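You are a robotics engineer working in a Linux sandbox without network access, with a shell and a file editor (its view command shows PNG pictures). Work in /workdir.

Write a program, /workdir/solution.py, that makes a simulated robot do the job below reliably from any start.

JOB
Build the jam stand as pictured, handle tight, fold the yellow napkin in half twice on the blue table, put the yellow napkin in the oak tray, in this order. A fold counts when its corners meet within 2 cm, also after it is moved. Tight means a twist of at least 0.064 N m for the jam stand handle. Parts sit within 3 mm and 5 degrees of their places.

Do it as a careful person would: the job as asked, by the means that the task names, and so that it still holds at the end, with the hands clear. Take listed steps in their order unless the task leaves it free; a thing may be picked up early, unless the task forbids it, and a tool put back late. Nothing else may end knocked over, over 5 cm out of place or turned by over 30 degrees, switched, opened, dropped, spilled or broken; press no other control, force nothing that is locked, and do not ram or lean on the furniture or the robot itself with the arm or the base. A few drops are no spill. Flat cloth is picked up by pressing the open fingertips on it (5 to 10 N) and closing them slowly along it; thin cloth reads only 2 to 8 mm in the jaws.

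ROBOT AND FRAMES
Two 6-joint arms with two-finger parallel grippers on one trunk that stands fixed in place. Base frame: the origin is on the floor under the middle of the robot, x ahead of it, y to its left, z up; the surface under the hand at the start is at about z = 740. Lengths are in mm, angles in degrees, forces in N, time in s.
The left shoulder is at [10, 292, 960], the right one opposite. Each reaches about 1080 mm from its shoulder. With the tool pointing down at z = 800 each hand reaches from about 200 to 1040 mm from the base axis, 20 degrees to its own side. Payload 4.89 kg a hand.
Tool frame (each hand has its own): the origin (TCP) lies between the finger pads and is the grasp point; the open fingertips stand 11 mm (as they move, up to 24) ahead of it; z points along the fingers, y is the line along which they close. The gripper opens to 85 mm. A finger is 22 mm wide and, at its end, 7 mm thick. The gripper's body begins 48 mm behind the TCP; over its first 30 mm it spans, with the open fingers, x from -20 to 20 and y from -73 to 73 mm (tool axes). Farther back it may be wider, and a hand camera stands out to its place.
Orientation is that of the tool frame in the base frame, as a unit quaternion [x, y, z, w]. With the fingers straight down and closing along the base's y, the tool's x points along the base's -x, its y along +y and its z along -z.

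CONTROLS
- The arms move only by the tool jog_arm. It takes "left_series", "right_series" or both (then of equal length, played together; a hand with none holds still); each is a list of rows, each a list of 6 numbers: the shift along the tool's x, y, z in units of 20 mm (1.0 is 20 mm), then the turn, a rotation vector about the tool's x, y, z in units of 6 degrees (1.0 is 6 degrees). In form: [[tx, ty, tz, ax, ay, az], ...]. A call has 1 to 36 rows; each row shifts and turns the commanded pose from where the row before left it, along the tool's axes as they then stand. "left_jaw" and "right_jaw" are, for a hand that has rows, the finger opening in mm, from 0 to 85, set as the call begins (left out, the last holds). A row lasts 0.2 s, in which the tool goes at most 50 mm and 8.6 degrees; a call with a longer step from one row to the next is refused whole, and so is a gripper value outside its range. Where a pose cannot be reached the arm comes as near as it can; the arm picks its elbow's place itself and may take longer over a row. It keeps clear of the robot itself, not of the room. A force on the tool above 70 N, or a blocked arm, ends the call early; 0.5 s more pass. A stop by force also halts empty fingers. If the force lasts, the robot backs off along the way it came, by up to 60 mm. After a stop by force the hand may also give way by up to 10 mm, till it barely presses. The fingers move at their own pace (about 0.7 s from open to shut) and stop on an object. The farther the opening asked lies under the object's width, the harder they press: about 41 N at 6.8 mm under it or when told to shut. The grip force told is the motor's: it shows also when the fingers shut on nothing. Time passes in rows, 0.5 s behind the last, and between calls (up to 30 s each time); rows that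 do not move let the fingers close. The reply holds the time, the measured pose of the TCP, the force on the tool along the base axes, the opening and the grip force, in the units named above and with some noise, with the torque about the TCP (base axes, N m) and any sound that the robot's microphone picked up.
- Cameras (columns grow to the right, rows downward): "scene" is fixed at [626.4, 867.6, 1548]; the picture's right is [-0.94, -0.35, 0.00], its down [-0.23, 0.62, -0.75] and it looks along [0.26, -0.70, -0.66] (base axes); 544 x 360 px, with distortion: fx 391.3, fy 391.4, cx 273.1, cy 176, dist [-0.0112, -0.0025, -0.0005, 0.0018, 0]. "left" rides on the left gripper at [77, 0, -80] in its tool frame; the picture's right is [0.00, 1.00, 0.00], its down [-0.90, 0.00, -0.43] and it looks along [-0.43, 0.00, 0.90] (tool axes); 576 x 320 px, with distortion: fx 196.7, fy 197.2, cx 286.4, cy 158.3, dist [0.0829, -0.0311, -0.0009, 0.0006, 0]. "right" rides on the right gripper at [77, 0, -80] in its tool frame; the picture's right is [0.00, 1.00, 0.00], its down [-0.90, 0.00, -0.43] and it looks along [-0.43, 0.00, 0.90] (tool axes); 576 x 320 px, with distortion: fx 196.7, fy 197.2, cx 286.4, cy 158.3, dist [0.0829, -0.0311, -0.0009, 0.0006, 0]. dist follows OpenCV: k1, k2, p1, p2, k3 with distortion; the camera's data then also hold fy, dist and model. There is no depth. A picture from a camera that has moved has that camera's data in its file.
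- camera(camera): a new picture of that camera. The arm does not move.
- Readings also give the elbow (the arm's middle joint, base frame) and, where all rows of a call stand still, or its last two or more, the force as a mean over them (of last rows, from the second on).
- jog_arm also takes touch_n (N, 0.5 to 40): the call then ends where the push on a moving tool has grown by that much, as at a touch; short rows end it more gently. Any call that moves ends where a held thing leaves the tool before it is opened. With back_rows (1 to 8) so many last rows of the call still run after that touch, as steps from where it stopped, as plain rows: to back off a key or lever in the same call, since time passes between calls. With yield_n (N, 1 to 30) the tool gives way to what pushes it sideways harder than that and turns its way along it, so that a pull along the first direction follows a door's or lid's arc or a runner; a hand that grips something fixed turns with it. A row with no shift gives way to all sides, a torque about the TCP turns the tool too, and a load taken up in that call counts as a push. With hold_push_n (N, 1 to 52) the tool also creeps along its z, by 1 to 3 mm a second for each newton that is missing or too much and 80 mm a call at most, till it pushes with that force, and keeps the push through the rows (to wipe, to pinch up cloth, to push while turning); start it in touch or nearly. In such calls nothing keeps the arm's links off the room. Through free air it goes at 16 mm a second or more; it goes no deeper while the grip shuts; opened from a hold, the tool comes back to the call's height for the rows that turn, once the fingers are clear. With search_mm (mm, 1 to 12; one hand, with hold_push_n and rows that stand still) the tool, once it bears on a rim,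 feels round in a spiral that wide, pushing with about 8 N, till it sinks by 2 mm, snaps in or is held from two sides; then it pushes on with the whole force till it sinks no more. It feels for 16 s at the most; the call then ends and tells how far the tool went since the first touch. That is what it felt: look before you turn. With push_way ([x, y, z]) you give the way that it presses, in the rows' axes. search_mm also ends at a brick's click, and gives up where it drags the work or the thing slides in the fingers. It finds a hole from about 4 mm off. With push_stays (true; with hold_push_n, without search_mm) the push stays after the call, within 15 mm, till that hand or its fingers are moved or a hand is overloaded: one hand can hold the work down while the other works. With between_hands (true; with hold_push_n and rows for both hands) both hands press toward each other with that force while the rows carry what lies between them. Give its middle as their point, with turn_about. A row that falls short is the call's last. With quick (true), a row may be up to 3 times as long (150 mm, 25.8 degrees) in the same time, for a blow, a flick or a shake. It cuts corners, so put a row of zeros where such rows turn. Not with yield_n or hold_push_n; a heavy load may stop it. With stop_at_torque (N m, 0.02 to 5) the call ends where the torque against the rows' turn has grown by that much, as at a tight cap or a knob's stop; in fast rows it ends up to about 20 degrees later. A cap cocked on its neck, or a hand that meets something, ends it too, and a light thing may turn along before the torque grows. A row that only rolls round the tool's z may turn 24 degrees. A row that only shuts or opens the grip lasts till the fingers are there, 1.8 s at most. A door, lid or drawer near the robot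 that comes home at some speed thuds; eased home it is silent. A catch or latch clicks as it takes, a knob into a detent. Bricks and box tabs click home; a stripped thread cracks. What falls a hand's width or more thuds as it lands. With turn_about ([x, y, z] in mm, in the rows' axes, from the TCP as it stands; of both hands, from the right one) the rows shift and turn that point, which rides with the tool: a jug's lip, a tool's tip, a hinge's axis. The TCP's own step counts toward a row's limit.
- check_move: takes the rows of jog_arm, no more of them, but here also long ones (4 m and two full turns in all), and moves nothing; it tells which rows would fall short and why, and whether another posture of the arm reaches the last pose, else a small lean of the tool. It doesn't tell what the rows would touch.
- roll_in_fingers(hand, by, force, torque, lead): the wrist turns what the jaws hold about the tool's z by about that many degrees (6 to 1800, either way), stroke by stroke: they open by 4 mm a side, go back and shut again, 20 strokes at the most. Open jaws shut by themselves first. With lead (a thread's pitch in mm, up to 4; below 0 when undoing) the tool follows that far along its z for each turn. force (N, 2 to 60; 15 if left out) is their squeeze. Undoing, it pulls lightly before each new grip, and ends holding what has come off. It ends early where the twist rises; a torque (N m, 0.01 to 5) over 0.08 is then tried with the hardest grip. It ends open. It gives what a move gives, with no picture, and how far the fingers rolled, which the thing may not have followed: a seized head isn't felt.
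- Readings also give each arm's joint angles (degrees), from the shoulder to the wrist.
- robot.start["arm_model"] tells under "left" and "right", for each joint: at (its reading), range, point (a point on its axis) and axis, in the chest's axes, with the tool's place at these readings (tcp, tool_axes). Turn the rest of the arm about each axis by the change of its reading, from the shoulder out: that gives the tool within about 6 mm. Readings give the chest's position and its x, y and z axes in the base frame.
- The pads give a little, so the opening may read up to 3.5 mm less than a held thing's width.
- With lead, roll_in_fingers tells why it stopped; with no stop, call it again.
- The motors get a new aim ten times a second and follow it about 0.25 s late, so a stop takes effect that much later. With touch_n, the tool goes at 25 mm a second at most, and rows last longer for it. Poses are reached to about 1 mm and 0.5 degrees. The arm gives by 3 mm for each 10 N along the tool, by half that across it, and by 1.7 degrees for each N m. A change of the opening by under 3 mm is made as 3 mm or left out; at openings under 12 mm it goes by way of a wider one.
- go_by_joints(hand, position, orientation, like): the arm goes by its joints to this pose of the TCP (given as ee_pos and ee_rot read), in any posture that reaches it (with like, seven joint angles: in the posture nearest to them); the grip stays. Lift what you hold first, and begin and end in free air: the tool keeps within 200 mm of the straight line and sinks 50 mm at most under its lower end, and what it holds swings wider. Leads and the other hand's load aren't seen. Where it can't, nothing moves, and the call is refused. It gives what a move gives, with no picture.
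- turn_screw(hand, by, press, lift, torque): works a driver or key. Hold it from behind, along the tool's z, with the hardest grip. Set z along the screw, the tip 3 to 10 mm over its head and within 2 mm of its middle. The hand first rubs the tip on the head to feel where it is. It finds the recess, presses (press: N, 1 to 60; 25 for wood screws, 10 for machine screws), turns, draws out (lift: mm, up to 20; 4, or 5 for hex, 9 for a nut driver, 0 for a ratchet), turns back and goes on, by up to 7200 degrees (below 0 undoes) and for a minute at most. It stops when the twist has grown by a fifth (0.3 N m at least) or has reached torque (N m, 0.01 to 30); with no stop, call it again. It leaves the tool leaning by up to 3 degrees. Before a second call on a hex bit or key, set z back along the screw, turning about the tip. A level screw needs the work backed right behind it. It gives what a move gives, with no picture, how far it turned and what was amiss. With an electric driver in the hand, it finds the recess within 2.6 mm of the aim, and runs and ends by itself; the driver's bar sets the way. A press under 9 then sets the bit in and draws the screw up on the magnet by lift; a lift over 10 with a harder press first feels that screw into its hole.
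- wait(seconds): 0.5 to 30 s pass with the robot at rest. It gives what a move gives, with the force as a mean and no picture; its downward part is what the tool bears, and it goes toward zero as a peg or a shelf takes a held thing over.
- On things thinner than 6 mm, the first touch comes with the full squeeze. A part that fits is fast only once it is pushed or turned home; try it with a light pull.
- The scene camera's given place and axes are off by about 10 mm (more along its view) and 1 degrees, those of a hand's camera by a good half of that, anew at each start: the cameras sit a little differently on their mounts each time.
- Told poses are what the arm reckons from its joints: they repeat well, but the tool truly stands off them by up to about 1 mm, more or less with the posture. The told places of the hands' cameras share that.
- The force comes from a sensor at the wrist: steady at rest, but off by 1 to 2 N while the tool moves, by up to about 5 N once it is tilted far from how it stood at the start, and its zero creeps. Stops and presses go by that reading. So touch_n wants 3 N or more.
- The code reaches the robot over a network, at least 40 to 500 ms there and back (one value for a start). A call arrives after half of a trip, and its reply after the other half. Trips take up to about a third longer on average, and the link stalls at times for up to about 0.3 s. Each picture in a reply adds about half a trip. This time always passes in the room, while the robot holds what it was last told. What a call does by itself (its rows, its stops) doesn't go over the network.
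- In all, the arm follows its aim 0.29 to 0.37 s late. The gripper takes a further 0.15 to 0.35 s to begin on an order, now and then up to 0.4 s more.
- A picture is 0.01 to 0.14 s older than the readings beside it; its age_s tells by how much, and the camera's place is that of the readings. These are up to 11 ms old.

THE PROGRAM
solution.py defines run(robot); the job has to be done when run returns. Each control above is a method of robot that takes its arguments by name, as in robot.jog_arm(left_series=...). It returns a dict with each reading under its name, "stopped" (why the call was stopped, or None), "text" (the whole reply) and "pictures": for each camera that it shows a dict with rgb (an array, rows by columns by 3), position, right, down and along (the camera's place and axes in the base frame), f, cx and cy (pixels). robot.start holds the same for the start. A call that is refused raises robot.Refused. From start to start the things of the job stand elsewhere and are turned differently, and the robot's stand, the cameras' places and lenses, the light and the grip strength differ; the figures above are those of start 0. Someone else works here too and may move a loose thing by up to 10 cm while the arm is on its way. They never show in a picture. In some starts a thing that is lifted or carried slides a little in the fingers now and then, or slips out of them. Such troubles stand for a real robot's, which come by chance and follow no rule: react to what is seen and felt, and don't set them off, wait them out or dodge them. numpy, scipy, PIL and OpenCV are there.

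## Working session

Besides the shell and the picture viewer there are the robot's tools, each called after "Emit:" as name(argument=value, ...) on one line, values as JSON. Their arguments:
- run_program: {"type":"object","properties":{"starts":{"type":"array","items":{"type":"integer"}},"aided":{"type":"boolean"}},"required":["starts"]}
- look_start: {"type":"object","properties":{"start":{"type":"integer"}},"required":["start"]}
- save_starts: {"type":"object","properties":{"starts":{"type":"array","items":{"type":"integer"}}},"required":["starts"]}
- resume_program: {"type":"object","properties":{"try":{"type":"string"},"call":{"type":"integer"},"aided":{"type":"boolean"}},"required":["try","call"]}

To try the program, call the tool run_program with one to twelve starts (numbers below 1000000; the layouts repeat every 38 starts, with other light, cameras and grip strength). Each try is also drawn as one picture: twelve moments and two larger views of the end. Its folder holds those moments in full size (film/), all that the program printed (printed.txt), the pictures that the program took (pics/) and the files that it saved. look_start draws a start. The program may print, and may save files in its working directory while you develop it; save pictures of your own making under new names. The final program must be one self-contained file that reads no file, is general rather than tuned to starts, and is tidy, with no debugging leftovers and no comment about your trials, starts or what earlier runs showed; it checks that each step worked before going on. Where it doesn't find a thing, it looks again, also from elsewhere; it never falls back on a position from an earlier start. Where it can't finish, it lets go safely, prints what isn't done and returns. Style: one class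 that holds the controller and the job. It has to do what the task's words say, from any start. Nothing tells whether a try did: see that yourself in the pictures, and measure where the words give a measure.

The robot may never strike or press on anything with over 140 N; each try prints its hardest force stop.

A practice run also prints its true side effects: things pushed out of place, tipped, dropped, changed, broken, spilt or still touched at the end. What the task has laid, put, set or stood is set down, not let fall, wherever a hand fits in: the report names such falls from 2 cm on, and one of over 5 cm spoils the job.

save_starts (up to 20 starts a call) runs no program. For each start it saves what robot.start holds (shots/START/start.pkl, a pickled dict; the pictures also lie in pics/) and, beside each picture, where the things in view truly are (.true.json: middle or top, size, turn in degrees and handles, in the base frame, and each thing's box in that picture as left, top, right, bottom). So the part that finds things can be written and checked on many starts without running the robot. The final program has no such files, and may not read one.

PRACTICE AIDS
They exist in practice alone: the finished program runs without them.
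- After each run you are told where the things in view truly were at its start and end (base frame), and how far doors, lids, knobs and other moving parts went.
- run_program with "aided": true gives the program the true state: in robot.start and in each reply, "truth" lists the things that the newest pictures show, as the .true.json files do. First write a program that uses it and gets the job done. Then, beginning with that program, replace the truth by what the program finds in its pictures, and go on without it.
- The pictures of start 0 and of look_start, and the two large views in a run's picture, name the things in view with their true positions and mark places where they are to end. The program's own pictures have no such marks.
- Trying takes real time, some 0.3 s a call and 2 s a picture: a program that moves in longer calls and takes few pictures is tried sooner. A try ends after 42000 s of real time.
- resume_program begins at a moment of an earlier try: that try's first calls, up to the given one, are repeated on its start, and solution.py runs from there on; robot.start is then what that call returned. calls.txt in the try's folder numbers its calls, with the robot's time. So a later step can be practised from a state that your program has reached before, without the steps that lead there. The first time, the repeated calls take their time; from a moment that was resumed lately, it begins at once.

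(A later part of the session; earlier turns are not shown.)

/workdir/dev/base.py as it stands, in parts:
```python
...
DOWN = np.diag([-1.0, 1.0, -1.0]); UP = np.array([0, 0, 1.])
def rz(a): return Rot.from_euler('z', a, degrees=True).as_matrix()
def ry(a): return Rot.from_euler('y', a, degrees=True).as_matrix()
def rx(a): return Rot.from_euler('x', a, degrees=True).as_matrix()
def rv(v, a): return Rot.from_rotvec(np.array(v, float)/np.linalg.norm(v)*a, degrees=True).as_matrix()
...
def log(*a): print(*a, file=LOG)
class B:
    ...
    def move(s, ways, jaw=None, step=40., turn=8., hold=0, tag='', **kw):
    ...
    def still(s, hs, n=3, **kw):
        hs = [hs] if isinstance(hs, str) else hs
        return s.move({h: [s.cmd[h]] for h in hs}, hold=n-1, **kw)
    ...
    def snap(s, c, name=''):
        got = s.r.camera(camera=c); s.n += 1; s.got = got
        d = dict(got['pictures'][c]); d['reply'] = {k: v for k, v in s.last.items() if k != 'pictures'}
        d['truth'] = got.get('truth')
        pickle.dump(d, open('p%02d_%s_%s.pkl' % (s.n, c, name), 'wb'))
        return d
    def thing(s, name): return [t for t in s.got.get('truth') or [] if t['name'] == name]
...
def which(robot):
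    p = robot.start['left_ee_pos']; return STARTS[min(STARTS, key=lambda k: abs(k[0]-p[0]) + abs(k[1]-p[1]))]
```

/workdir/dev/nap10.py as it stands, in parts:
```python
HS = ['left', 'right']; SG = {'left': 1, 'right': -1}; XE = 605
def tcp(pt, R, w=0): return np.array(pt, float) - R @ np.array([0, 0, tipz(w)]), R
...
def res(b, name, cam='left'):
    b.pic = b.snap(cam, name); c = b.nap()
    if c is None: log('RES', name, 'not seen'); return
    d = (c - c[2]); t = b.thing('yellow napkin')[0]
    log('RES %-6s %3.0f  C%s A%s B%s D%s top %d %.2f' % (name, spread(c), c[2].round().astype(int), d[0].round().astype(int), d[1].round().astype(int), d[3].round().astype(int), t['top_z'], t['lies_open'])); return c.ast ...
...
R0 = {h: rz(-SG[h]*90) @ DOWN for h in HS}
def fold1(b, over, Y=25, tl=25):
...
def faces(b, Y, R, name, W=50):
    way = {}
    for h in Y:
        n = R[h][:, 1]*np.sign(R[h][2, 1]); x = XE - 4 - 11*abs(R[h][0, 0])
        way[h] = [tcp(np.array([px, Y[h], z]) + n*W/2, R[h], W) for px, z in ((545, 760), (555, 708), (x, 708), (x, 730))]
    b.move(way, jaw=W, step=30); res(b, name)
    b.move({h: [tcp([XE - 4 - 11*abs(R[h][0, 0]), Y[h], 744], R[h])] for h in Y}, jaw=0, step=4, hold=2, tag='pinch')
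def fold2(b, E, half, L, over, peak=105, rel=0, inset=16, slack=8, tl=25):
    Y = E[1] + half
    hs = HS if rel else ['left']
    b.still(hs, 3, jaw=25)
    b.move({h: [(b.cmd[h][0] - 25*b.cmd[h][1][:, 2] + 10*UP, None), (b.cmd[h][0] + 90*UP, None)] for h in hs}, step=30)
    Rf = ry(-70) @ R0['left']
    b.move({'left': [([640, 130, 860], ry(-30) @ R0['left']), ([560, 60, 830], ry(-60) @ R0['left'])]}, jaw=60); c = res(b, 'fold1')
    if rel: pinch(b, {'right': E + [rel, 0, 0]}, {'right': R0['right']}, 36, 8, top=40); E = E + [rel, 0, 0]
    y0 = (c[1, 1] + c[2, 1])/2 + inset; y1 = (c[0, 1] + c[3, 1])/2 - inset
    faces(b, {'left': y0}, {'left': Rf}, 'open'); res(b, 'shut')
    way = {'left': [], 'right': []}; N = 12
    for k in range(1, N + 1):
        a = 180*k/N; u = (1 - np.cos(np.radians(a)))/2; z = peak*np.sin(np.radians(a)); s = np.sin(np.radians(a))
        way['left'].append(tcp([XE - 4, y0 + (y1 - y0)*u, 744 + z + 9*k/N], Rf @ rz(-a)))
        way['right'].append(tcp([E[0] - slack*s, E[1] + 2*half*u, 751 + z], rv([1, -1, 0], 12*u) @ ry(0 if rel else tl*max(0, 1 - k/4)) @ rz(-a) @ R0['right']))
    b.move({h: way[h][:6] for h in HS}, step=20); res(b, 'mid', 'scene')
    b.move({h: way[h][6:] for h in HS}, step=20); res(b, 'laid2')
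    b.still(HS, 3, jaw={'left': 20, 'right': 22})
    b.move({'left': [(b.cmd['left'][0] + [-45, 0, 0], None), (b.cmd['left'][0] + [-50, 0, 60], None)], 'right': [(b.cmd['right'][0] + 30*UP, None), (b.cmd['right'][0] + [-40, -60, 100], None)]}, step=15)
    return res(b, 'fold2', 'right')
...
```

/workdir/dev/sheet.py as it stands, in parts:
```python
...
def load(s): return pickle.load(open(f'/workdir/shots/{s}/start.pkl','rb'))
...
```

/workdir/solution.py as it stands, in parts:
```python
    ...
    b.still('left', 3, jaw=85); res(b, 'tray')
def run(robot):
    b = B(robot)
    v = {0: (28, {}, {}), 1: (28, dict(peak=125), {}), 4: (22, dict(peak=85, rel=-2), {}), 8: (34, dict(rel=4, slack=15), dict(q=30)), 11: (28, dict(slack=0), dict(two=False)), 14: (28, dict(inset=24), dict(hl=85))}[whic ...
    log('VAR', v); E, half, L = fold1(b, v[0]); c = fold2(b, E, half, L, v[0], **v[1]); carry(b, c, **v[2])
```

```bash
cd /workdir; cat dev/jam6.py; cat dev/dry.py; cat /tmp/d10.py; cat dev/kin.py; cat dev/mont.py dev/res.sh dev/show.sh dev/r.sh dev/crop.py
```

```text
def things(b, name):
    return b.thing(name) or [t for t in b.r.start['truth'] if t['name'] == name]
def tell(b, *names):
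    for t in b.got.get('truth') or []:
        if any(n in t['name'] for n in names): log('   T', {k: v for k, v in t.items() if k not in ('box', 'size')})
def jam(b, var):
    phi, hold, lead = var; log('VAR', var); H = 'right'; arm = Arm(b.r.start, H)
    b.move({'right': [([720, -300, 960], DOWN)], 'left': [([830, 140, 960], ry(-35) @ DOWN)]})
    b.snap('left', 'card'); b.snap(H, 'over'); tell(b, 'jam', 'pot')
    base = things(b, 'jam stand base')[0]; bc = np.array(base['centre']); by = base['yaw'] + 90; bx, bl = rz(by)[:, 0], rz(by)[:, 1]
    pots = [things(b, n)[0] for n in ('marmalade pot', 'raspberry jam pot')]; lids = things(b, 'jam pot lid'); spoons = things(b, 'jam spoon')
    h = things(b, 'jam stand handle')[0]; c = np.array(h['centre']); a = rz(h['yaw'] + 90) @ [np.cos(.058), 0, np.sin(.058)]; u = -a
    g = c + 10*a; f = np.radians(phi); W = 20
    for rho in range(0, 45):
        o = np.cross(u, UP); o *= np.sign(o[0])/np.linalg.norm(o); dn = np.cross(u, o); dn *= -np.sign(dn[2]); r = np.radians(rho)
        z0 = dn*np.cos(r) + o*np.sin(r); z = np.cos(f)*z0 + np.sin(f)*u; x = np.cos(f)*u - np.sin(f)*z0; R = np.c_[x, np.cross(z, x), z]
        q, ok = arm.ik(g - 18*z, R, np.array([10, 40, 40, 100, 90, -80.]))
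        if ok and q[2] > 12: break
    low = 11*abs(R[2, 0]) + (W/2 + 7)*abs(R[2, 1]); d = (g[2] - 741 - low)/-z[2]; p = g + (d - 24)*z; log('rho', rho, 'depth', d, q)
    b.move({H: [(p - 90*z + 40*UP, R)]}, jaw=85); b.snap(H, 'handle')
    b.move({H: [(p - 40*z, R)]}, jaw=85); b.snap(H, 'handle')
    b.move({H: [(p - 6*z, R)]}, jaw=W, step=15)
    b.move({H: [(p + 5*z, R)]}, step=3, touch_n=4, tag='touch')
    b.still(H, 3, jaw=0, tag='grip'); p, R = b.pose(H); b.snap(H, 'held'); tell(b, 'handle')
    sock = R.T @ (c - 58*a - p); ax = R.T @ a; log('socket', sock, ax)
    b.go(H, p + 30*UP - 10*z, R, step=10)
    Rf = rz(5) @ ry(-(90 - phi)) @ DOWN; log(Rf @ ax)
    top = np.r_[bc[:2], 771]; pf = top - Rf @ sock
    b.move({H: [(p + 130*UP - [120, 0, 0], R), (pf + 90*UP, Rf), (pf + 12*UP, Rf)]}, step=30, hold=2)
    b.snap(H, 'above'); tell(b, 'handle', 'base')
    b.go(H, pf + 3*UP, Rf, step=10)
    way = [float(v) for v in Rf.T @ -UP]
    if hold == 1: b.still(H, 3, hold_push_n=8, search_mm=4, push_way=way, tag='search')
    else: b.go(H, pf - 14*UP, Rf, step=2, touch_n=5, tag='down')
    b.snap(H, 'set'); tell(b, 'handle', 'base')
    b.still(H, 4, jaw=30, tag='open'); b.snap(H, 'free'); tell(b, 'handle', 'base')
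    p = b.cmd[H][0]; b.move({H: [(p - 50*Rf[:, 2], Rf)]}, step=20); b.still(H, 3, jaw=85); b.snap(H, 'back'); tell(b, 'handle', 'base')
    b.move({H: [(p - 50*Rf[:, 2] + 90*UP, Rf), (top + 170*UP, DOWN)]}); b.snap(H, 'top'); tell(b, 'handle', 'base')
    h = things(b, 'jam stand handle')[0]
    if h['tilt'] < 15:
        if hold:
            Rl = rz(-50) @ ry(-45) @ DOWN; Rl = Rl @ rz(180); pt = np.r_[bc[:2], 760] + 62*bl
            b.move({'left': [([600, 50, 950], rz(-100) @ DOWN), (pt + 120*UP - 40*Rl[:, 2], Rl), (pt + 10*UP - 24*Rl[:, 2], Rl)]}, jaw=0)
            b.go('left', pt - 25*UP - 24*Rl[:, 2], step=3, touch_n=4, tag='touch')
            b.still('left', 3, hold_push_n=12, push_stays=True, push_way=[float(v) for v in Rl.T @ -UP], tag='stay')
        k = np.r_[bc[:2], h['foot_top_z'][1] - 8]
        b.go(H, k, DOWN, jaw=45, step=20)
        for i in range(3):
            b.last = b.r.roll_in_fingers(hand=H, by=1800 if i else 360, force=15, torque=0.1, lead=lead); b.say(H, 'roll'); log(b.last['text'][-400:])
            b.cmd[H] = b.aim(H); b.snap(H, 'rolled'); tell(b, 'handle', 'base')
            if b.last['stopped']: break
        b.move({H: [(b.cmd[H][0] + 80*UP, None), (top + 190*UP, DOWN)]}, jaw=50)
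        if hold: b.move({'left': [(b.cmd['left'][0] + 100*UP + [-30, 60, 0], None), ([600, 100, 950], rz(-100) @ DOWN)]})
    b.still(H, 3, jaw=85); b.snap(H, 'built'); tell(b, 'handle', 'base')
    base = things(b, 'jam stand base')[0]; bc = np.array(base['centre']); by = base['yaw'] + 90; bx, bl = rz(by)[:, 0], rz(by)[:, 1]
    def carry(src, zs, R, W, grip, dst, zd, Rd, open_, name, search=4):
        b.move({H: [(np.r_[b.cmd[H][0][:2], 930], None), (np.r_[src[:2], 930], R)]}, jaw=85); b.snap(H, name)
        b.move({H: [(np.r_[src[:2], zs + 45], R), (np.r_[src[:2], zs], R)]}, jaw=W, step=25)
        b.still(H, 3, jaw=grip, tag='grip')
        zc = 945 if name == 'spoon' else 900
        b.move({H: [(np.r_[src[:2], zs + 25], R), (np.r_[src[:2], zc], R), (np.r_[dst[:2], zc], Rd), (np.r_[dst[:2], zd + 4], Rd)]}, step=30, hold=2); b.snap(H, name + '_above'); tell(b, name)
        b.still(H, 3, hold_push_n=8, search_mm=search, tag='search')
        b.still(H, 3, jaw=open_, tag='open'); b.snap(H, name + '_set'); tell(b, name)
        b.go(H, b.cmd[H][0] + 50*UP, step=25)
    for t, s in zip(pots, (1, -1)):
        R = rz(by - s*90) @ DOWN; carry(np.array(t['centre']), 797, R, 72, 45, bc + s*53*bl, 817, R, 68, 'pot')
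    b.go(H, [bc[0], bc[1], 930], step=40); b.snap(H, 'pots'); tell(b, 'pot')
    lids = sorted(lids, key=lambda t: t['centre'][1])
    for t, s, n in zip(lids, (-1, 1), ('raspberry jam pot', 'marmalade pot')):
        pot = things(b, n)[0]; R = rz(by - s*90) @ DOWN
        carry(np.array(t['centre']), 779, R, 35, 5, np.array(pot['centre']), pot['foot_top_z'][1] + 39, R, 32, 'lid')
    for t, s in zip(sorted(spoons, key=lambda t: t['centre'][0]), (1, -1)):
        carry(np.array(t['centre']), 852, rz(t['yaw'] + 90) @ DOWN, 40, 15, bc + s*32*bx, 852 + 14, rz(by) @ DOWN, 36, 'spoon')
    b.move({H: [(np.r_[bc[:2], 940], DOWN), (np.r_[bc[0] - 100, bc[1], 900], ry(-25) @ DOWN)]}, jaw=85); b.snap(H, 'end'); tell(b, 'jam', 'pot')
"""kinematic dry run of solution.py against a fake robot: reports unreachable rows / joint limits"""
import sys, os, pickle, json, numpy as np
sys.path.insert(0, '/workdir/dev'); from kin import Arm
from scipy.spatial.transform import Rotation as Rot
class Fake:
    def __init__(s, n, truth):
        s.start = pickle.load(open(f'/workdir/shots/{n}/start.pkl', 'rb')); s.truth = truth; s.start['truth'] = truth(s); s.k = 0; s.t = 0
        s.arm = {h: Arm(s.start, h) for h in ('left', 'right')}; s.q = {h: s.arm[h].q0.copy() for h in s.arm}
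        s.p = {h: (np.array(s.start[h+'_ee_pos'], float), Rot.from_quat(s.start[h+'_ee_rot']).as_matrix()) for h in s.arm}
    def reply(s):
        d = {k: v for k, v in s.start.items() if k != 'pictures'}; d.update(stopped=None, text='', time_s=round(s.t, 1))
        for h in s.arm: d[h+'_ee_pos'] = s.p[h][0].round(1).tolist(); d[h+'_ee_rot'] = Rot.from_matrix(s.p[h][1]).as_quat().tolist()
        return d
    def jog_arm(s, **a):
        s.k += 1; n = max(len(a.get(h+'_series', [])) for h in s.arm); s.t += .2*n + .8; bad = {}; near = 1e9
        for i in range(n):
            W = {}
            for h in s.arm:
                if h+'_series' in a:
                    r = np.array(a[h+'_series'][i]); p, R = s.p[h]; s.p[h] = p + R@r[:3]*20, R@Rot.from_rotvec(r[3:]*6, degrees=True).as_matrix()
                    q, ok = s.arm[h].ik(*s.p[h], s.q[h]); lim = (q < s.arm[h].lim[:, 0]) | (q > s.arm[h].lim[:, 1]); jump = np.abs(q - s.q[h]).max(); s.q[h] = q
                    if not ok or lim.any() or q[2] < 12 or jump > 25: bad.setdefault(h, (i, ok, s.p[h][0].round(), q.round(), round(jump)))
                x, R, P, A = s.arm[h].fk(s.q[h]); W[h] = np.vstack([np.linspace(P[j], P[j+1], 6) for j in range(2, 5)] + [np.linspace(P[5], x - 90*R[:, 2], 5)])
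                low = W[h][W[h][:, 0] > 560][:, 2].min(initial=1e9)
                if low < 800: bad.setdefault(h+'low', (i, round(low)))
            near = min(near, np.linalg.norm(W['left'][:, None] - W['right'][None], axis=2).min())
        if bad or near < 170: print('call', s.k, bad, 'near', round(near))
        return s.reply()
    def camera(s, camera): return {'pictures': {camera: s.start['pictures'][camera]}, 'truth': s.truth(s)}
def dry(n, truth):
    os.makedirs('/tmp/dry', exist_ok=True); os.chdir('/tmp/dry'); g = {}; exec(open('/workdir/solution.py').read(), g); f = Fake(n, truth); g['run'](f); print(n, 'time', f.t)
import sys,json; sys.path.insert(0,'/workdir/dev'); from dry import *
for n in (0,4,8,11):
    T=json.load(open(f'/workdir/shots/{n}/pics/000_scene.true.json')); T=T if isinstance(T,list) else T['things']
    def truth(f):
        t=[dict(x) for x in T]; k=getattr(f,'k',0)
        for x in t:
            if x['name']=='yellow napkin' and k>5: x['own_corners']=[[580,201,735],[580,-151 if k<14 else 201,735],[580,-151 if k<14 else 201,735],[580,201,735]]
        return t
    dry(n,truth)
import numpy as np
from scipy.spatial.transform import Rotation as Rot
def rodr(a, t):
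    K = np.array([[0,-a[2],a[1]],[a[2],0,-a[0]],[-a[1],a[0],0]]); return np.eye(3)+np.sin(t)*K+(1-np.cos(t))*K@K
class Arm:
    def __init__(s, start, h):
        m = start['arm_model'][h]; k=[0,1,3,4,5,6]
        c = np.array(start['chest position']); A=np.array(start['chest axes']).T
        s.q0=np.array(m['at'])[k]; s.lim=np.array(m['range'])[k]
        s.pt=np.array(m['point'])[k]@A.T+c; s.ax=np.array(m['axis'])[k]@A.T; s.ax/=np.linalg.norm(s.ax,axis=1)[:,None]
        s.tcp=A@np.array(m['tcp'])+c; s.R=A@np.array(m['tool_axes']).T
    def fk(s,q):
        R=np.eye(3); t=np.zeros(3); P=[];A=[]
        for i in range(6):
            P.append(R@s.pt[i]+t); A.append(R@s.ax[i])
            r=rodr(s.ax[i],np.radians(q[i]-s.q0[i])); t=t+R@(s.pt[i]-r@s.pt[i]); R=R@r
        return R@s.tcp+t,R@s.R,np.array(P),np.array(A)
    def ik(s,p,R,q=None,it=40):
        q=(s.q0 if q is None else q).copy()
        for _ in range(it):
            x,Q,P,A=s.fk(q); e=np.r_[(p-x)/200,Rot.from_matrix(R@Q.T).as_rotvec()]
            if np.abs(e).max()<1e-3: return q,True
            J=np.vstack([np.cross(A,x-P).T/200,A.T]); d=J.T@np.linalg.solve(J@J.T+1e-3*np.eye(6),e)
            q+=np.degrees(d*min(1,0.4/np.abs(d).max())); q[2]=max(q[2],2)
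        return q,False
import sys, pickle, numpy as np, cv2
from PIL import Image
def rd(f):
    if f.endswith('.pkl'): return pickle.load(open(f,'rb'))['rgb']
    return np.array(Image.open(f).convert('RGB'))
def mont(ims, out, cols=2, scale=1.5, labels=None):
    ims=[cv2.resize(np.ascontiguousarray(i),None,fx=scale,fy=scale,interpolation=cv2.INTER_CUBIC) if scale!=1 else i.copy() for i in ims]
    H=max(i.shape[0] for i in ims); W=max(i.shape[1] for i in ims)
    rows=-(-len(ims)//cols); c=np.zeros((rows*H,cols*W,3),np.uint8)
    for k,i in enumerate(ims):
        if i.ndim==2: i=np.dstack([i]*3)
        if labels: i=np.ascontiguousarray(i); cv2.putText(i,labels[k],(3,14),0,0.45,(255,255,0),1)
        c[k//cols*H:k//cols*H+i.shape[0],k%cols*W:k%cols*W+i.shape[1]]=i
    Image.fromarray(c).save(out)
if __name__=='__main__':
    out,cols,scale=sys.argv[1],int(sys.argv[2]),float(sys.argv[3])
    mont([rd(f) for f in sys.argv[4:]],out,cols,scale,[f.split('/')[-1][:-4] for f in sys.argv[4:]])
#!/bin/bash
for d in $(ls -d runs/$1_start* | sort -t t -k3 -n); do echo "== ${d#*start} $(grep VAR $d/log.txt) w: $(grep pinch $d/log.txt | sed 's/.* w \([0-9.]*\) .*/\1/' | tr '\n' ' ')"; grep -E "^RES" $d/log.txt | grep -vE "RES (${2:-fold1|press|laid2|shut}) " | tr -s ' ' | sed 's/\[ /[/g' | cut -c5-90;  grep -E "reach|blocked|stopped" $d/log.txt | sed 's/ F \[.*w [0-9.]* [0-9.]*//' | cut -c1-170 | head -2; done
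#!/bin/bash
# compact log
grep -E "^(L|R|VAR|rho|socket|   T|RES|NAP)" $1 | sed -e 's/hand): the force.*//' -e 's/\.0\([],]\)/\1/g' -e "s/'//g" -e 's/{name: //' -e 's/centre: //' -e 's/foot_top_z/z/' -e 's/stopped in row/stop/' -e 's/ T \[[^]]*\]//' -e 's/the right tool went since the first touch/went/' -e 's/jam stand //' | awk '!/^   T/ || !seen[$0]++' | cut -c1-${2:-200}
#!/bin/bash
d=$(ls -d runs/* | tail -1); [ -n "$1" ] && d=runs/$1
grep -E "^RES|VAR|pinch|reach|stop|block" $d/log.txt | sed -e 's/err.* t / t /' -e 's/\[.stops so far.*//' | cut -c1-150
python3 dev/mont.py view/a.png 3 1.0 $d/p*.pkl
import sys, pickle, numpy as np, cv2
sys.path.insert(0,'dev'); from mont import mont
def proj(d,P):
    v=np.array(P,float)-d['position']; z=v@d['along']; return np.array([d['cx']+d['f']*(v@d['right'])/z, d['cy']+d['f']*(v@d['down'])/z]), z
def crop(f,P,half=150,n=300):
    d=pickle.load(open(f,'rb')); c,z=proj(d,P); s=n/(2*half*d['f']/z)
    return cv2.warpAffine(d['rgb'],np.array([[s,0,n/2-s*c[0]],[0,s,n/2-s*c[1]]]),(n,n),flags=cv2.INTER_CUBIC)
```

View /workdir/start0/pics/000_scene.png

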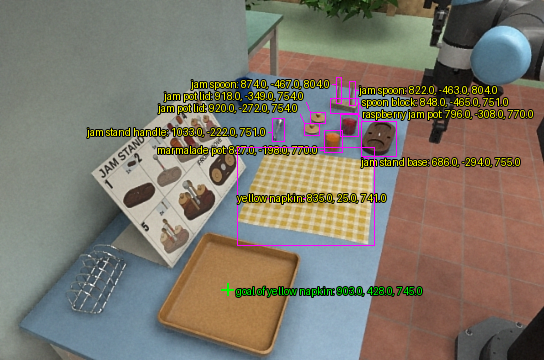

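```bash
cd /workdir; dev/res.sh 016 'zzz'; ls runs/016_start11
```

```text
== 0 VAR (28, {}, {}) w: 2.4 2.4 2.1 3.6 2.7 
fold1 358 C[582 -155 726] A[3 358 -11] B[-3 2 5] D[4 356 -12] top 761 0.47
open 359 C[579 -155 737] A[7 358 -22] B[-1 2 1] D[8 356 -23] top 761 0.48
shut 358 C[577 -153 751] A[8 356 -36] B[-1 2 1] D[9 354 -37] top 761 0.48
mid 241 C[582 23 876] A[2 178 -162] B[-3 1 -4] D[3 176 -162] top 876 0.29
laid2 43 C[579 205 761] A[0 -2 -42] B[-1 -8 -1] D[1 -5 -43] top 762 0.21
fold2 37 C[565 225 728] A[16 -25 -19] B[-2 -8 6] D[17 -27 -19] top 768 0.25
open3 49 C[563 226 746] A[30 -25 -13] B[1 -8 6] D[37 -28 -16] top 769 0.25
hang3 67 C[627 235 957] A[-3 -34 -34] B[-2 -15 1] D[-3 -50 -45] top 958 0.06
laid3 66 C[797 234 802] A[-3 -34 -33] B[-3 -14 1] D[-3 -49 -44] top 803 0.21
laid4 64 C[966 541 804] A[6 -25 -38] B[0 -14 1] D[8 -37 -51] top 805 0.20
tray 67 C[1018 554 768] A[-46 -28 -8] B[1 -12 -1] D[-50 -41 -18] top 777 0.23
== 1 VAR (28, {'peak': 125}, {}) w: 2.0 2.8 2.0 4.4 3.2 
fold1 359 C[582 -155 724] A[1 359 -7] B[-4 3 4] D[2 355 -9] top 760 0.48
open 359 C[577 -154 739] A[7 358 -22] B[-1 3 2] D[8 355 -24] top 760 0.48
shut 359 C[577 -153 754] A[8 357 -38] B[-2 3 1] D[8 354 -39] top 760 0.49
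mid 251 C[584 24 899] A[-6 169 -185] B[-4 1 -5] D[-5 166 -185] top 899 0.27
laid2 50 C[577 204 763] A[0 -11 -48] B[-2 -9 0] D[0 -14 -48] top 765 0.25
fold2 24 C[575 206 724] A[3 -15 -15] B[-1 -6 -1] D[4 -18 -16] top 759 0.25
open3 39 C[570 209 753] A[23 -18 -21] B[-1 -5 -4] D[26 -21 -21] top 759 0.25
hang3 34 C[626 209 950] A[-3 -17 -26] B[-2 -4 -1] D[-2 -20 -28] top 950 0.05
laid3 34 C[797 209 795] A[-3 -17 -25] B[-3 -4 -1] D[-3 -20 -27] top 795 0.21
laid4 33 C[891 524 795] A[-4 -11 -27] B[-3 -4 0] D[-3 -13 -30] top 795 0.20
tray 50 C[935 536 750] A[-42 -11 13] B[0 -5 3] D[-47 -16 5] top 783 0.24
== 4 VAR (22, {'peak': 85, 'rel': -2}, {}) w: 2.0 2.4 2.0 2.0 3.6 2.7 
fold1 360 C[584 -154 730] A[-1 360 6] B[-3 2 7] D[0 359 5] top 757 0.50
open 359 C[596 -160 741] A[-17 358 -7] B[3 0 1] D[-16 357 -8] top 758 0.49
shut 360 C[596 -161 746] A[-17 359 -12] B[3 1 0] D[-16 358 -13] top 758 0.49
mid 212 C[604 27 858] A[-25 170 -124] B[2 1 -4] D[-25 169 -125] top 858 0.31
laid2 34 C[596 216 755] A[-18 -19 -19] B[2 -5 -3] D[-18 -20 -20] top 767 0.25
fold2 41 C[579 216 736] A[-3 -20 -11] B[23 8 5] D[-2 -21 -11] top 773 0.25
open3 42 C[580 216 734] A[-9 -20 7] B[22 8 7] D[-6 -21 5] top 773 0.25
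hang3 42 C[623 218 936] A[2 -22 7] B[0 6 -24] D[1 -23 6] top 943 0.06
laid3 42 C[794 218 781] A[1 -22 8] B[4 5 -24] D[1 -23 7] top 789 0.22
laid4 39 C[828 513 779] A[7 -21 4] B[2 10 -16] D[6 -23 4] top 783 0.21
tray 41 C[872 526 746] A[-2 -20 3] B[-34 4 14] D[-3 -22 5] top 773 0.23
== 8 VAR (34, {'rel': 4, 'slack': 15}, {'q': 30}) w: 2.0 2.0 2.0 2.0 4.0 4.0 
fold1 360 C[591 -155 712] A[-4 360 2] B[-6 2 3] D[-4 358 1] top 745 0.46
open 359 C[583 -159 736] A[1 358 -23] B[-1 1 1] D[1 356 -24] top 753 0.47
shut 357 C[580 -157 751] A[3 355 -38] B[0 1 0] D[3 354 -39] top 753 0.48
mid 240 C[587 24 879] A[-5 173 -166] B[-1 1 -3] D[-5 172 -167] top 879 0.28
laid2 48 C[580 210 760] A[0 -12 -44] B[0 -6 -1] D[1 -14 -46] top 767 0.24
fold2 40 C[567 211 734] A[14 -15 -29] B[2 -12 8] D[15 -17 -30] top 760 0.24
open3 41 C[568 209 740] A[31 -12 -16] B[3 -10 9] D[31 -15 -20] top 764 0.24
hang3 62 C[624 217 953] A[-1 -21 -42] B[-1 -22 -3] D[-8 -22 -57] top 953 0.06
laid3 57 C[800 217 797] A[-7 -20 -39] B[-6 -22 -1] D[-19 -22 -49] top 798 0.19
laid4 49 C[1016 487 798] A[13 -11 -38] B[-1 -21 -5] D[2 -11 -48] top 798 0.17
tray 65 C[1079 500 772] A[-48 -15 -15] B[-2 -19 3] D[-59 -17 -20] top 783 0.21
== 11 VAR (28, {'slack': 0}, {'two': False}) w: 2.0 2.3 2.0 3.5 
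fold1 359 C[582 -155 724] A[1 359 -4] B[-3 3 5] D[2 358 -5] top 761 0.47
open 360 C[581 -155 735] A[5 359 -19] B[-1 2 0] D[5 357 -20] top 761 0.47
shut 357 C[576 -152 750] A[9 355 -34] B[-1 1 1] D[9 353 -35] top 761 0.48
mid 237 C[581 25 875] A[2 174 -161] B[-3 1 -4] D[3 171 -162] top 875 0.30
laid2 48 C[576 206 760] A[3 -12 -45] B[-2 -8 0] D[3 -14 -46] top 763 0.24
fold2 36 C[578 213 722] A[10 -21 -24] B[1 -3 0] D[11 -23 -25] top 759 0.24
open3 43 C[578 213 738] A[21 -22 -24] B[0 -4 0] D[22 -25 -27] top 759 0.25
laid4 58 C[941 467 791] A[-21 4 -46] B[-3 1 -4] D[-32 -14 -46] top 792 0.22
tray 60 C[943 499 775] A[-18 -8 -29] B[-1 -1 -2] D[-32 -42 -29] top 785 0.24
== 14 VAR (28, {'inset': 24}, {'hl': 85}) w: 2.0 2.0 2.0 3.5 4.3 
fold1 359 C[583 -156 727] A[2 359 -12] B[-4 2 5] D[3 357 -13] top 762 0.47
open 360 C[580 -156 735] A[5 359 -20] B[-1 3 2] D[6 357 -21] top 762 0.48
shut 359 C[579 -154 752] A[6 357 -36] B[-2 2 1] D[6 355 -37] top 762 0.49
mid 245 C[587 24 884] A[-2 178 -169] B[-3 1 -5] D[-2 176 -170] top 884 0.29
laid2 44 C[579 207 759] A[4 -5 -42] B[-2 -8 -1] D[4 -7 -43] top 763 0.22
fold2 24 C[573 213 712] A[12 -12 -10] B[0 -12 1] D[14 -15 -12] top 762 0.23
open3 38 C[572 216 737] A[27 -15 -15] B[14 -14 -1] D[28 -18 -18] top 765 0.23
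hang3 65 C[622 222 955] A[1 -19 -45] B[1 -23 -26] D[-4 -24 -60] top 956 0.06
laid3 58 C[794 222 800] A[-1 -18 -44] B[-1 -23 -25] D[-13 -23 -52] top 800 0.19
laid4 49 C[985 546 799] A[15 -8 -44] B[11 -17 -27] D[3 -14 -47] top 799 0.19
tray 48 C[1010 565 775] A[-26 -22 -20] B[4 -20 -12] D[-29 -31 -22] top 790 0.20
calls.txt
film
film.png
log.txt
p01_left_fold1.pkl
p02_left_open.pkl
p03_left_shut.pkl
p04_scene_mid.pkl
p05_left_laid2.pkl
p06_right_fold2.pkl
p07_left_open3.pkl
p08_left_laid4.pkl
p09_left_tray.pkl
pics
printed.txt
solution.py
```

```bash
cd /workdir; python3 dev/mont.py view/a.png 3 1.0 runs/016_start11/p*.pkl; cat shots/0/pics/000_scene.true.json | python3 -c "
import json,sys
T=json.load(sys.stdin); T=T if isinstance(T,list) else T['things']
for t in T: print(t)"
```

```text
{'name': 'jam stand base', 'centre': [686.0, -294.0, 755.0], 'size': [186.0, 94.0, 31.0], 'yaw': -94.0, 'tilt': 0, 'foot_top_z': [740.0, 771.0], 'box': [361, 121, 396, 156]}
{'name': 'marmalade pot', 'centre': [827.0, -198.0, 770.0], 'size': [56.0, 56.0, 60.0], 'yaw': -97.0, 'tilt': 0, 'foot_top_z': [740.0, 800.0], 'box': [324, 130, 342, 152]}
{'name': 'jam pot lid', 'centre': [920.0, -272.0, 754.0], 'size': [56.0, 56.0, 29.0], 'yaw': -82.0, 'tilt': 0, 'foot_top_z': [740.0, 769.0], 'box': [304, 123, 319, 135]}
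{'name': 'raspberry jam pot', 'centre': [796.0, -308.0, 770.0], 'size': [56.0, 56.0, 60.0], 'yaw': -99.0, 'tilt': 0, 'foot_top_z': [740.0, 800.0], 'box': [340, 114, 358, 136]}
{'name': 'jam pot lid', 'centre': [918.0, -349.0, 754.0], 'size': [56.0, 56.0, 29.0], 'yaw': -91.0, 'tilt': 0, 'foot_top_z': [740.0, 769.0], 'box': [310, 112, 325, 123]}
{'name': 'jam spoon', 'centre': [822.0, -463.0, 804.0], 'size': [25.0, 12.0, 116.0], 'yaw': -94.0, 'tilt': 0, 'foot_top_z': [746.0, 862.0], 'box': [349, 81, 355, 105]}
{'name': 'jam spoon', 'centre': [874.0, -467.0, 804.0], 'size': [25.0, 12.0, 116.0], 'yaw': -94.0, 'tilt': 0, 'foot_top_z': [746.0, 862.0], 'box': [336, 77, 341, 103]}
{'name': 'jam stand handle', 'centre': [1033.0, -222.0, 751.0], 'size': [28.0, 28.0, 116.0], 'yaw': -166.0, 'tilt': 87, 'foot_top_z': [728.0, 774.0], 'box': [272, 118, 284, 141]}
{'name': 'yellow napkin', 'centre': [835.0, 25.0, 741.0], 'corners': [[991.0, 221.0, 741.0], [637.0, 177.0, 741.0], [679.0, -172.0, 741.0], [1034.0, -129.0, 741.0]], 'top_z': 751.0, 'own_corners': [[637.0, 177.0, 741.0], [679.0, -172.0, 741.0], [1034.0, -129.0, 741.0], [991.0, 221.0, 741.0]], 'lies_open': 0.99, 'box': [237, 147, 374, 245]}
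{'name': 'blue table', 'top': [960.0, 20.0, 740.0], 'size': [1290.0, 710.0], 'yaw': -90.0}
{'name': 'napkin tray', 'top': [903.0, 428.0, 745.0], 'size': [240.0, 240.0], 'yaw': -87.0}
{'name': 'spoon block', 'centre': [848.0, -465.0, 751.0], 'size': [40.0, 100.0, 22.0], 'yaw': -94.0, 'tilt': 0, 'foot_top_z': [740.0, 762.0], 'box': [330, 98, 358, 113]}
```

View /workdir/view/a.png

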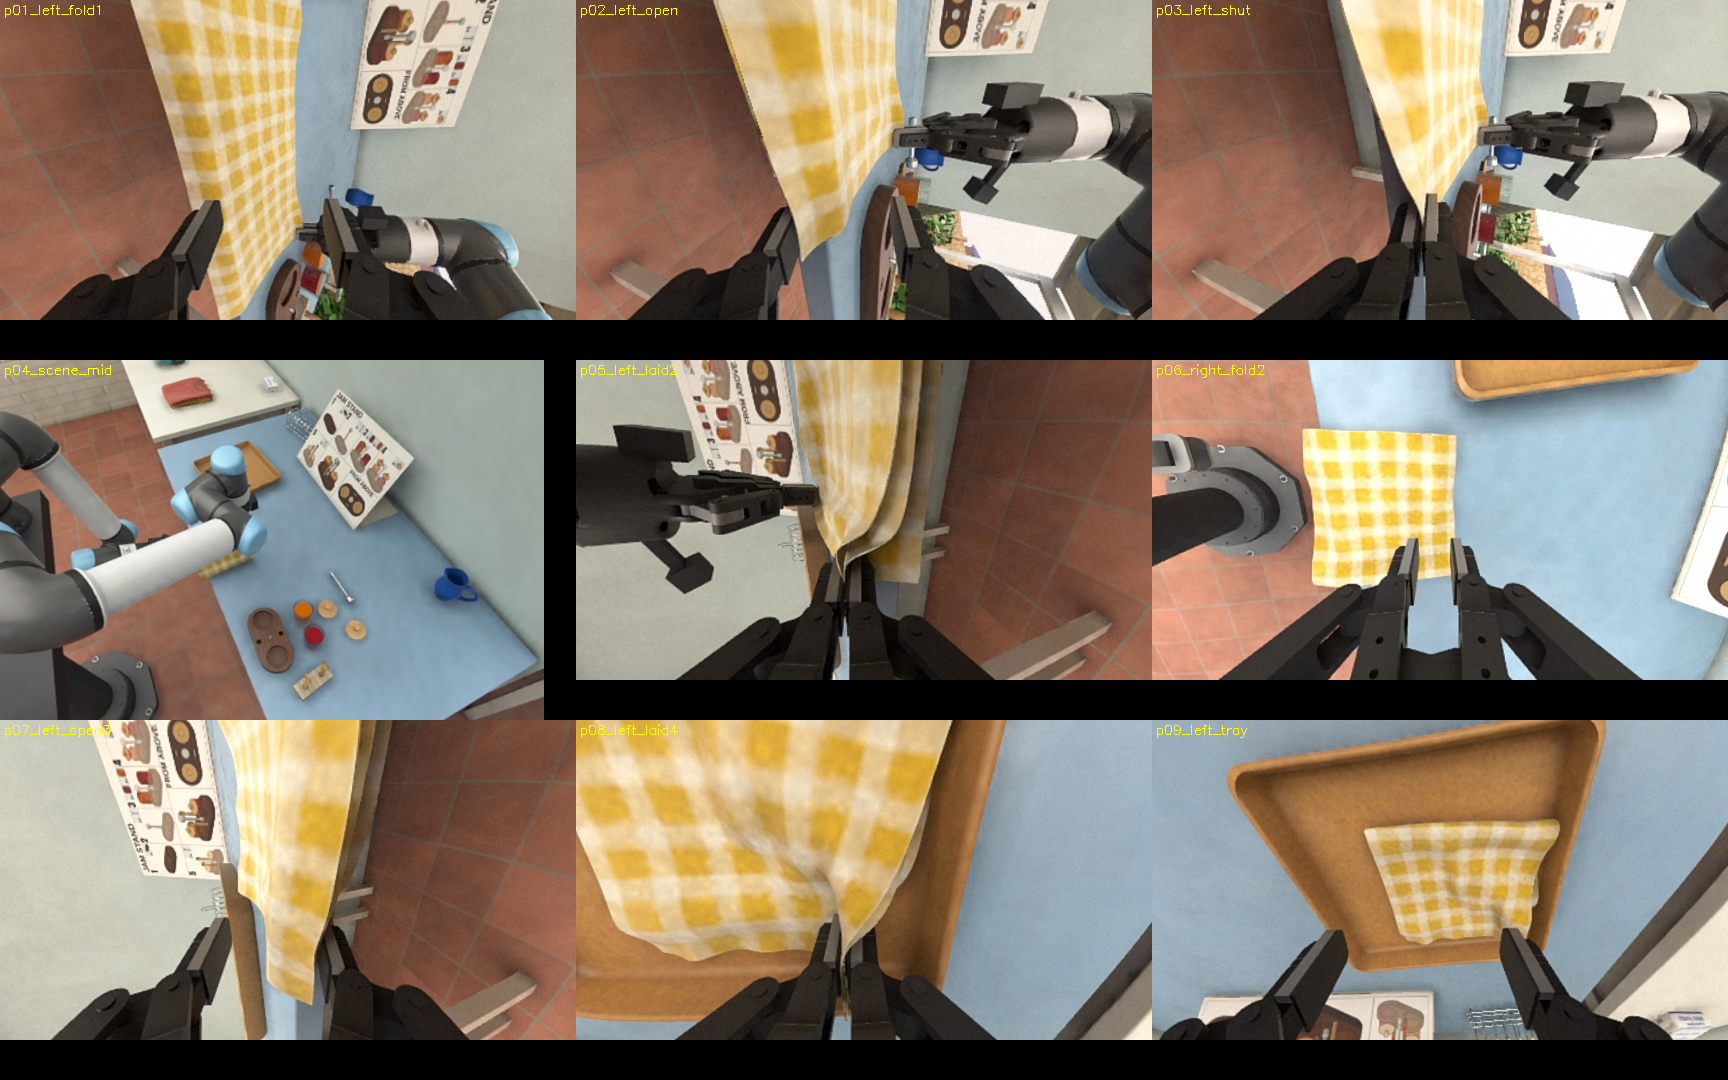

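```bash
cd /workdir
python3 - <<'E'
src=open('dev/nap10.py').read()
head=src[:src.index('def fold2')]
new='''def calib(b, h):
    s = SG[h]; o = 'left' if h == 'right' else 'right'
    b.move({o: [([560, -s*400, 1050], DOWN)], h: [([780, 25, 1000], DOWN)]}); b.snap(h, 'cal')
    for a, t, r in ((0, -25, 190), (70, -25, 210), (70, 15, 170), (0, 10, 130), (-70, 10, 170), (-70, -25, 210)):
        R = rz(a) @ ry(t) @ DOWN; look = R @ [-.43, 0, .9]; cam = np.array([800, 25, 741]) - (r + 60)*look
        b.move({h: [(cam - R @ [77, 0, -80], R)]}, hold=1); b.snap(h, 'cal')
    if h == 'left':
        b.move({h: [([700, 330, 980], DOWN)]}, hold=1); b.snap(h, 'tray0')
        b.move({h: [([620, 150, 900], ry(25) @ DOWN)]}, hold=1); b.snap(h, 'edge')
    else:
        b.move({h: [([760, -300, 1000], DOWN)]}, hold=1); b.snap(h, 'parts')
        b.move({h: [([720, -300, 900], ry(15) @ DOWN)]}, hold=1); b.snap(h, 'base')
def fold2(b, E, half, L, over, peak=105, inset=16, slack=0, back=6, zr=759, wr=14, seq=1, xin=0, pitch=20, tl=25):
    b.still('left', 3, jaw=25)
    b.move({'left': [(b.cmd['left'][0] - 25*b.cmd['left'][1][:, 2] + 10*UP, None), (b.cmd['left'][0] + 90*UP, None)]}, step=30)
    Rf = ry(-70) @ R0['left']
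    b.move({'left': [([640, 130, 860], ry(-30) @ R0['left']), ([560, 60, 830], ry(-60) @ R0['left'])]}, jaw=60); c = res(b, 'fold1')
    y0 = (c[1, 1] + c[2, 1])/2 + inset; y1 = (c[0, 1] + c[3, 1])/2 - inset - back
    faces(b, {'left': y0}, {'left': Rf}, 'open'); res(b, 'shut')
    way = {'left': [], 'right': []}; N = 12
    for k in range(1, N + 1):
        a = 180*k/N; u = (1 - np.cos(np.radians(a)))/2; z = peak*np.sin(np.radians(a)); s = np.sin(np.radians(a))
        way['left'].append(tcp([XE - 4 + xin*u, y0 + (y1 - y0)*u, 744 + z + (zr - 744)*k/N], ry((pitch - 20)*s) @ Rf @ rz(-a)))
        way['right'].append(tcp([E[0] - slack*s, E[1] + (2*half - back)*u, 751 + z], rv([1, -1, 0], 12*u) @ ry(tl*max(0, 1 - k/4)) @ rz(-a) @ R0['right']))
    b.move(way, step=20, hold=2); res(b, 'laid2')
    out = {'left': [(b.cmd['left'][0] + [-35, 0, 0], None), (b.cmd['left'][0] + [-50, 0, 60], None)], 'right': [(b.cmd['right'][0] + 30*UP, None), (b.cmd['right'][0] + [-40, -60, 100], None)]}
    for hs in ([HS], [['left'], ['right']], [['right'], ['left']])[seq]:
        b.still(hs, 3, jaw={'left': wr, 'right': 22}); b.move({h: out[h] for h in hs}, step=15)
        if seq and len(hs) and hs[0] == HS[seq - 1]: res(b, 'half')
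    b.move({'right': [([670, 60, 900], rz(-60) @ DOWN)]}, jaw=85)
    return res(b, 'fold2', 'right')
def carry(b, c, q=16, hl=70, tilt=30, g=66, zf=8):
    tray = [x for x in b.r.start['truth'] if x['name'] == 'napkin tray'][0]
    tc = np.array(tray['top']); ta = (tray['yaw'] + 45) % 90 - 45
    y = c[:, 1].mean() - q; Rb = b.cmd['left'][1]
    b.move({'left': [([530, y, 820], Rb)], 'right': [([640, -150, 950], DOWN)]}, jaw=50)
    faces(b, {'left': y}, {'left': Rb}, 'open3'); res(b, 'shut3')
    G = tc + rz(ta) @ [g + 16 - q, g, 0]; d = rz(45 + ta)[:, 0]
    for lean in range(0, 45, 2):
        Rt = ry(-lean) @ rz(ta) @ rx(-tilt) @ DOWN
        if np.hypot(*(G - 242*Rt[:, 2] - [60, 420, 0])[:2]) < 870: break
    S = np.array([XE - 5, y, 741]); Rf = ry(-45) @ R0['right']; log('lean', lean, 'tray', tc, ta)
    way = [tcp(S + [-25, 15, 30], Rf), tcp(S + [-25, 60, hl], rz(-30) @ Rf)]
    b.move({'left': way + [tcp(G - 170*d + (hl - 4)*UP, Rt), tcp(G - 90*d + 30*UP, Rt), tcp(G + zf*UP, Rt)]}, step=15, hold=2); res(b, 'laid4')
    b.move({'left': [tcp(G + (zf + 3)*UP, Rt, 14)]}, jaw=14, hold=3)
    z = Rt[:, 2]
    b.move({'left': [tcp(G + (zf + 3)*UP - 30*z + 8*d, Rt, 20), tcp(G + 90*UP - 30*z, Rt, 20), (tc + [-40, 0, 150], ry(-10) @ DOWN)]}, step=15)
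    b.still('left', 3, jaw=85); c = res(b, 'tray'); log('RES in', ((c - tc) @ rz(ta)).mean(0))
'''
open('dev/nap11.py','w').write(head+new)
open('dev/e11.py','w').write('''def run(robot):
    b = B(robot)
    v = {0: (19, {}, {}), 1: (16, {}, dict(tilt=0)), 2: (22, {}, dict(tilt=45)), 3: (19, dict(seq=0), dict(q=24)), 4: (19, dict(seq=2), dict(g=58)), 5: (19, dict(back=12), dict(hl=85)),
         6: (19, dict(back=0, inset=22), dict(tilt=15)), 8: (19, dict(peak=90), dict(zf=14)), 11: (19, dict(pitch=0), dict(q=12)), 14: (19, dict(slack=8, zr=753), {})}[which(robot)]
    log('VAR', v); calib(b, 'right'); calib(b, 'left'); b.snap('left', 'nap'); b.got = b.got if b.thing('yellow napkin') else robot.start
    E, half, L = fold1(b, v[0]); c = fold2(b, E, half, L, v[0], **v[1]); carry(b, c, **v[2])
''')
E
cat dev/base.py dev/nap11.py dev/e11.py > solution.py
sed -i 's/for n in (0,4,8,11)/for n in (0,1,2,3,4,5,6,8,11,14)/; s/k>5/k>26/; s/k<14/k<33/g' /tmp/d10.py; python3 /tmp/d10.py
```

```text
call 4 {'right': (4, False, array([804.,  36., 869.]), array([ 26.,  78.,   2.,  65., 100., -43.]), 31)} near 391
call 5 {'right': (0, False, array([805.,  35., 865.]), array([ 25.,  80.,   2.,  63.,  99., -36.]), 7)} near 400
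call 7 {'right': (4, False, array([764., 123., 872.]), array([ 35.,  90.,   2.,  63., 114., 106.]), 19), 'rightlow': (4, 776)} near 299
0 time 116.40000000000003
call 4 {'right': (4, False, array([804.,  36., 869.]), array([ 26.,  78.,   2.,  65., 100., -43.]), 31)} near 391
call 5 {'right': (0, False, array([805.,  35., 865.]), array([ 25.,  80.,   2.,  63.,  99., -36.]), 7)} near 400
call 7 {'right': (4, False, array([764., 123., 872.]), array([ 35.,  90.,   2.,  63., 114., 106.]), 19), 'rightlow': (4, 776)} near 299
1 time 117.20000000000003
call 4 {'right': (4, False, array([804.,  36., 869.]), array([ 26.,  78.,   2.,  65., 100., -43.]), 31)} near 391
call 5 {'right': (0, False, array([805.,  35., 865.]), array([ 25.,  80.,   2.,  63.,  99., -36.]), 7)} near 400
call 7 {'right': (4, False, array([764., 123., 872.]), array([ 35.,  90.,   2.,  63., 114., 106.]), 19), 'rightlow': (4, 776)} near 299
2 time 116.40000000000003
call 4 {'right': (4, False, array([804.,  36., 869.]), array([ 26.,  78.,   2.,  65., 100., -43.]), 31)} near 391
call 5 {'right': (0, False, array([805.,  35., 865.]), array([ 25.,  80.,   2.,  63.,  99., -36.]), 7)} near 401
call 7 {'right': (4, False, array([764., 123., 872.]), array([ 35.,  90.,   2.,  63., 114., 106.]), 19), 'rightlow': (4, 776)} near 299
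3 time 113.00000000000003
call 4 {'right': (4, False, array([804.,  36., 869.]), array([ 26.,  79.,   2.,  65., 100., -43.]), 31)} near 391
call 5 {'right': (0, False, array([805.,  35., 865.]), array([ 25.,  80.,   2.,  63.,  99., -36.]), 7)} near 401
call 7 {'right': (4, False, array([764., 123., 872.]), array([ 35.,  90.,   2.,  63., 114., 106.]), 19), 'rightlow': (4, 776)} near 299
4 time 113.60000000000004
call 4 {'right': (4, False, array([804.,  36., 869.]), array([ 26.,  79.,   2.,  65., 100., -43.]), 31)} near 391
call 5 {'right': (0, False, array([805.,  35., 865.]), array([ 25.,  80.,   2.,  63.,  99., -36.]), 7)} near 401
call 7 {'right': (4, False, array([764., 123., 872.]), array([ 35.,  90.,   2.,  63., 114., 106.]), 19), 'rightlow': (4, 776)} near 299
5 time 116.60000000000004
call 4 {'right': (4, False, array([804.,  36., 869.]), array([ 26.,  78.,   2.,  65., 100., -43.]), 31)} near 391
call 5 {'right': (0, False, array([805.,  35., 865.]), array([ 25.,  80.,   2.,  63.,  99., -36.]), 7)} near 401
call 7 {'right': (4, False, array([764., 123., 872.]), array([ 35.,  90.,   2.,  63., 114., 106.]), 19), 'rightlow': (4, 776)} near 299
6 time 116.60000000000004
call 4 {'right': (4, False, array([804.,  36., 869.]), array([ 26.,  79.,   2.,  65., 100., -43.]), 31)} near 391
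call 5 {'right': (0, False, array([805.,  35., 865.]), array([ 25.,  80.,   2.,  63.,  99., -36.]), 7)} near 400
call 7 {'right': (4, False, array([764., 123., 872.]), array([ 35.,  90.,   2.,  63., 114., 106.]), 19), 'rightlow': (4, 776)} near 299
8 time 116.20000000000003
call 4 {'right': (4, False, array([804.,  36., 869.]), array([ 26.,  79.,   2.,  65., 100., -43.]), 31)} near 391
call 5 {'right': (0, False, array([805.,  35., 865.]), array([ 25.,  80.,   2.,  63.,  99., -36.]), 7)} near 400
call 7 {'right': (4, False, array([764., 123., 872.]), array([ 35.,  90.,   2.,  63., 114., 106.]), 19), 'rightlow': (4, 776)} near 299
11 time 115.80000000000003
call 4 {'right': (4, False, array([804.,  36., 869.]), array([ 26.,  78.,   2.,  65., 100., -43.]), 31)} near 391
call 5 {'right': (0, False, array([805.,  35., 865.]), array([ 25.,  80.,   2.,  63.,  99., -36.]), 7)} near 401
call 7 {'right': (4, False, array([764., 123., 872.]), array([ 35.,  90.,   2.,  63., 114., 106.]), 19), 'rightlow': (4, 776)} near 299
14 time 117.00000000000004
```

```bash
cd /workdir; python3 - <<'E'
s=open('dev/nap11.py').read()
a=s.index("    b.move({o: [([560"); b=s.index("    if h == 'left':\n        b.move({h: [([700, 330")
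s=s[:a]+'''    b.move({o: [([560, -s*400, 1050], DOWN)], h: [([740, s*60, 1000], DOWN)]}, hold=1); b.snap(h, 'cal')
    for p, a, t in (((720, 30, 860), 0, -25), ((790, 70, 870), 75, -10), ((750, 90, 920), 75, 15), ((730, 50, 860), 0, 15), ((760, 10, 880), -75, 25)):
        b.move({h: [([p[0], s*p[1], p[2]], rz(-s*a) @ ry(t) @ DOWN)]}, hold=1); b.snap(h, 'cal')
'''+s[b:]
open('dev/nap11.py','w').write(s)
E
cat dev/base.py dev/nap11.py dev/e11.py > solution.py
sed -i 's/k>26/k>24/; s/k<33/k<31/g' /tmp/d10.py; python3 /tmp/d10.py
```

```text
0 time 112.60000000000004
1 time 113.20000000000003
2 time 112.60000000000004
3 time 109.20000000000003
4 time 109.80000000000004
5 time 112.80000000000004
6 time 112.80000000000004
8 time 112.40000000000003
11 time 111.80000000000003
14 time 113.20000000000005
```

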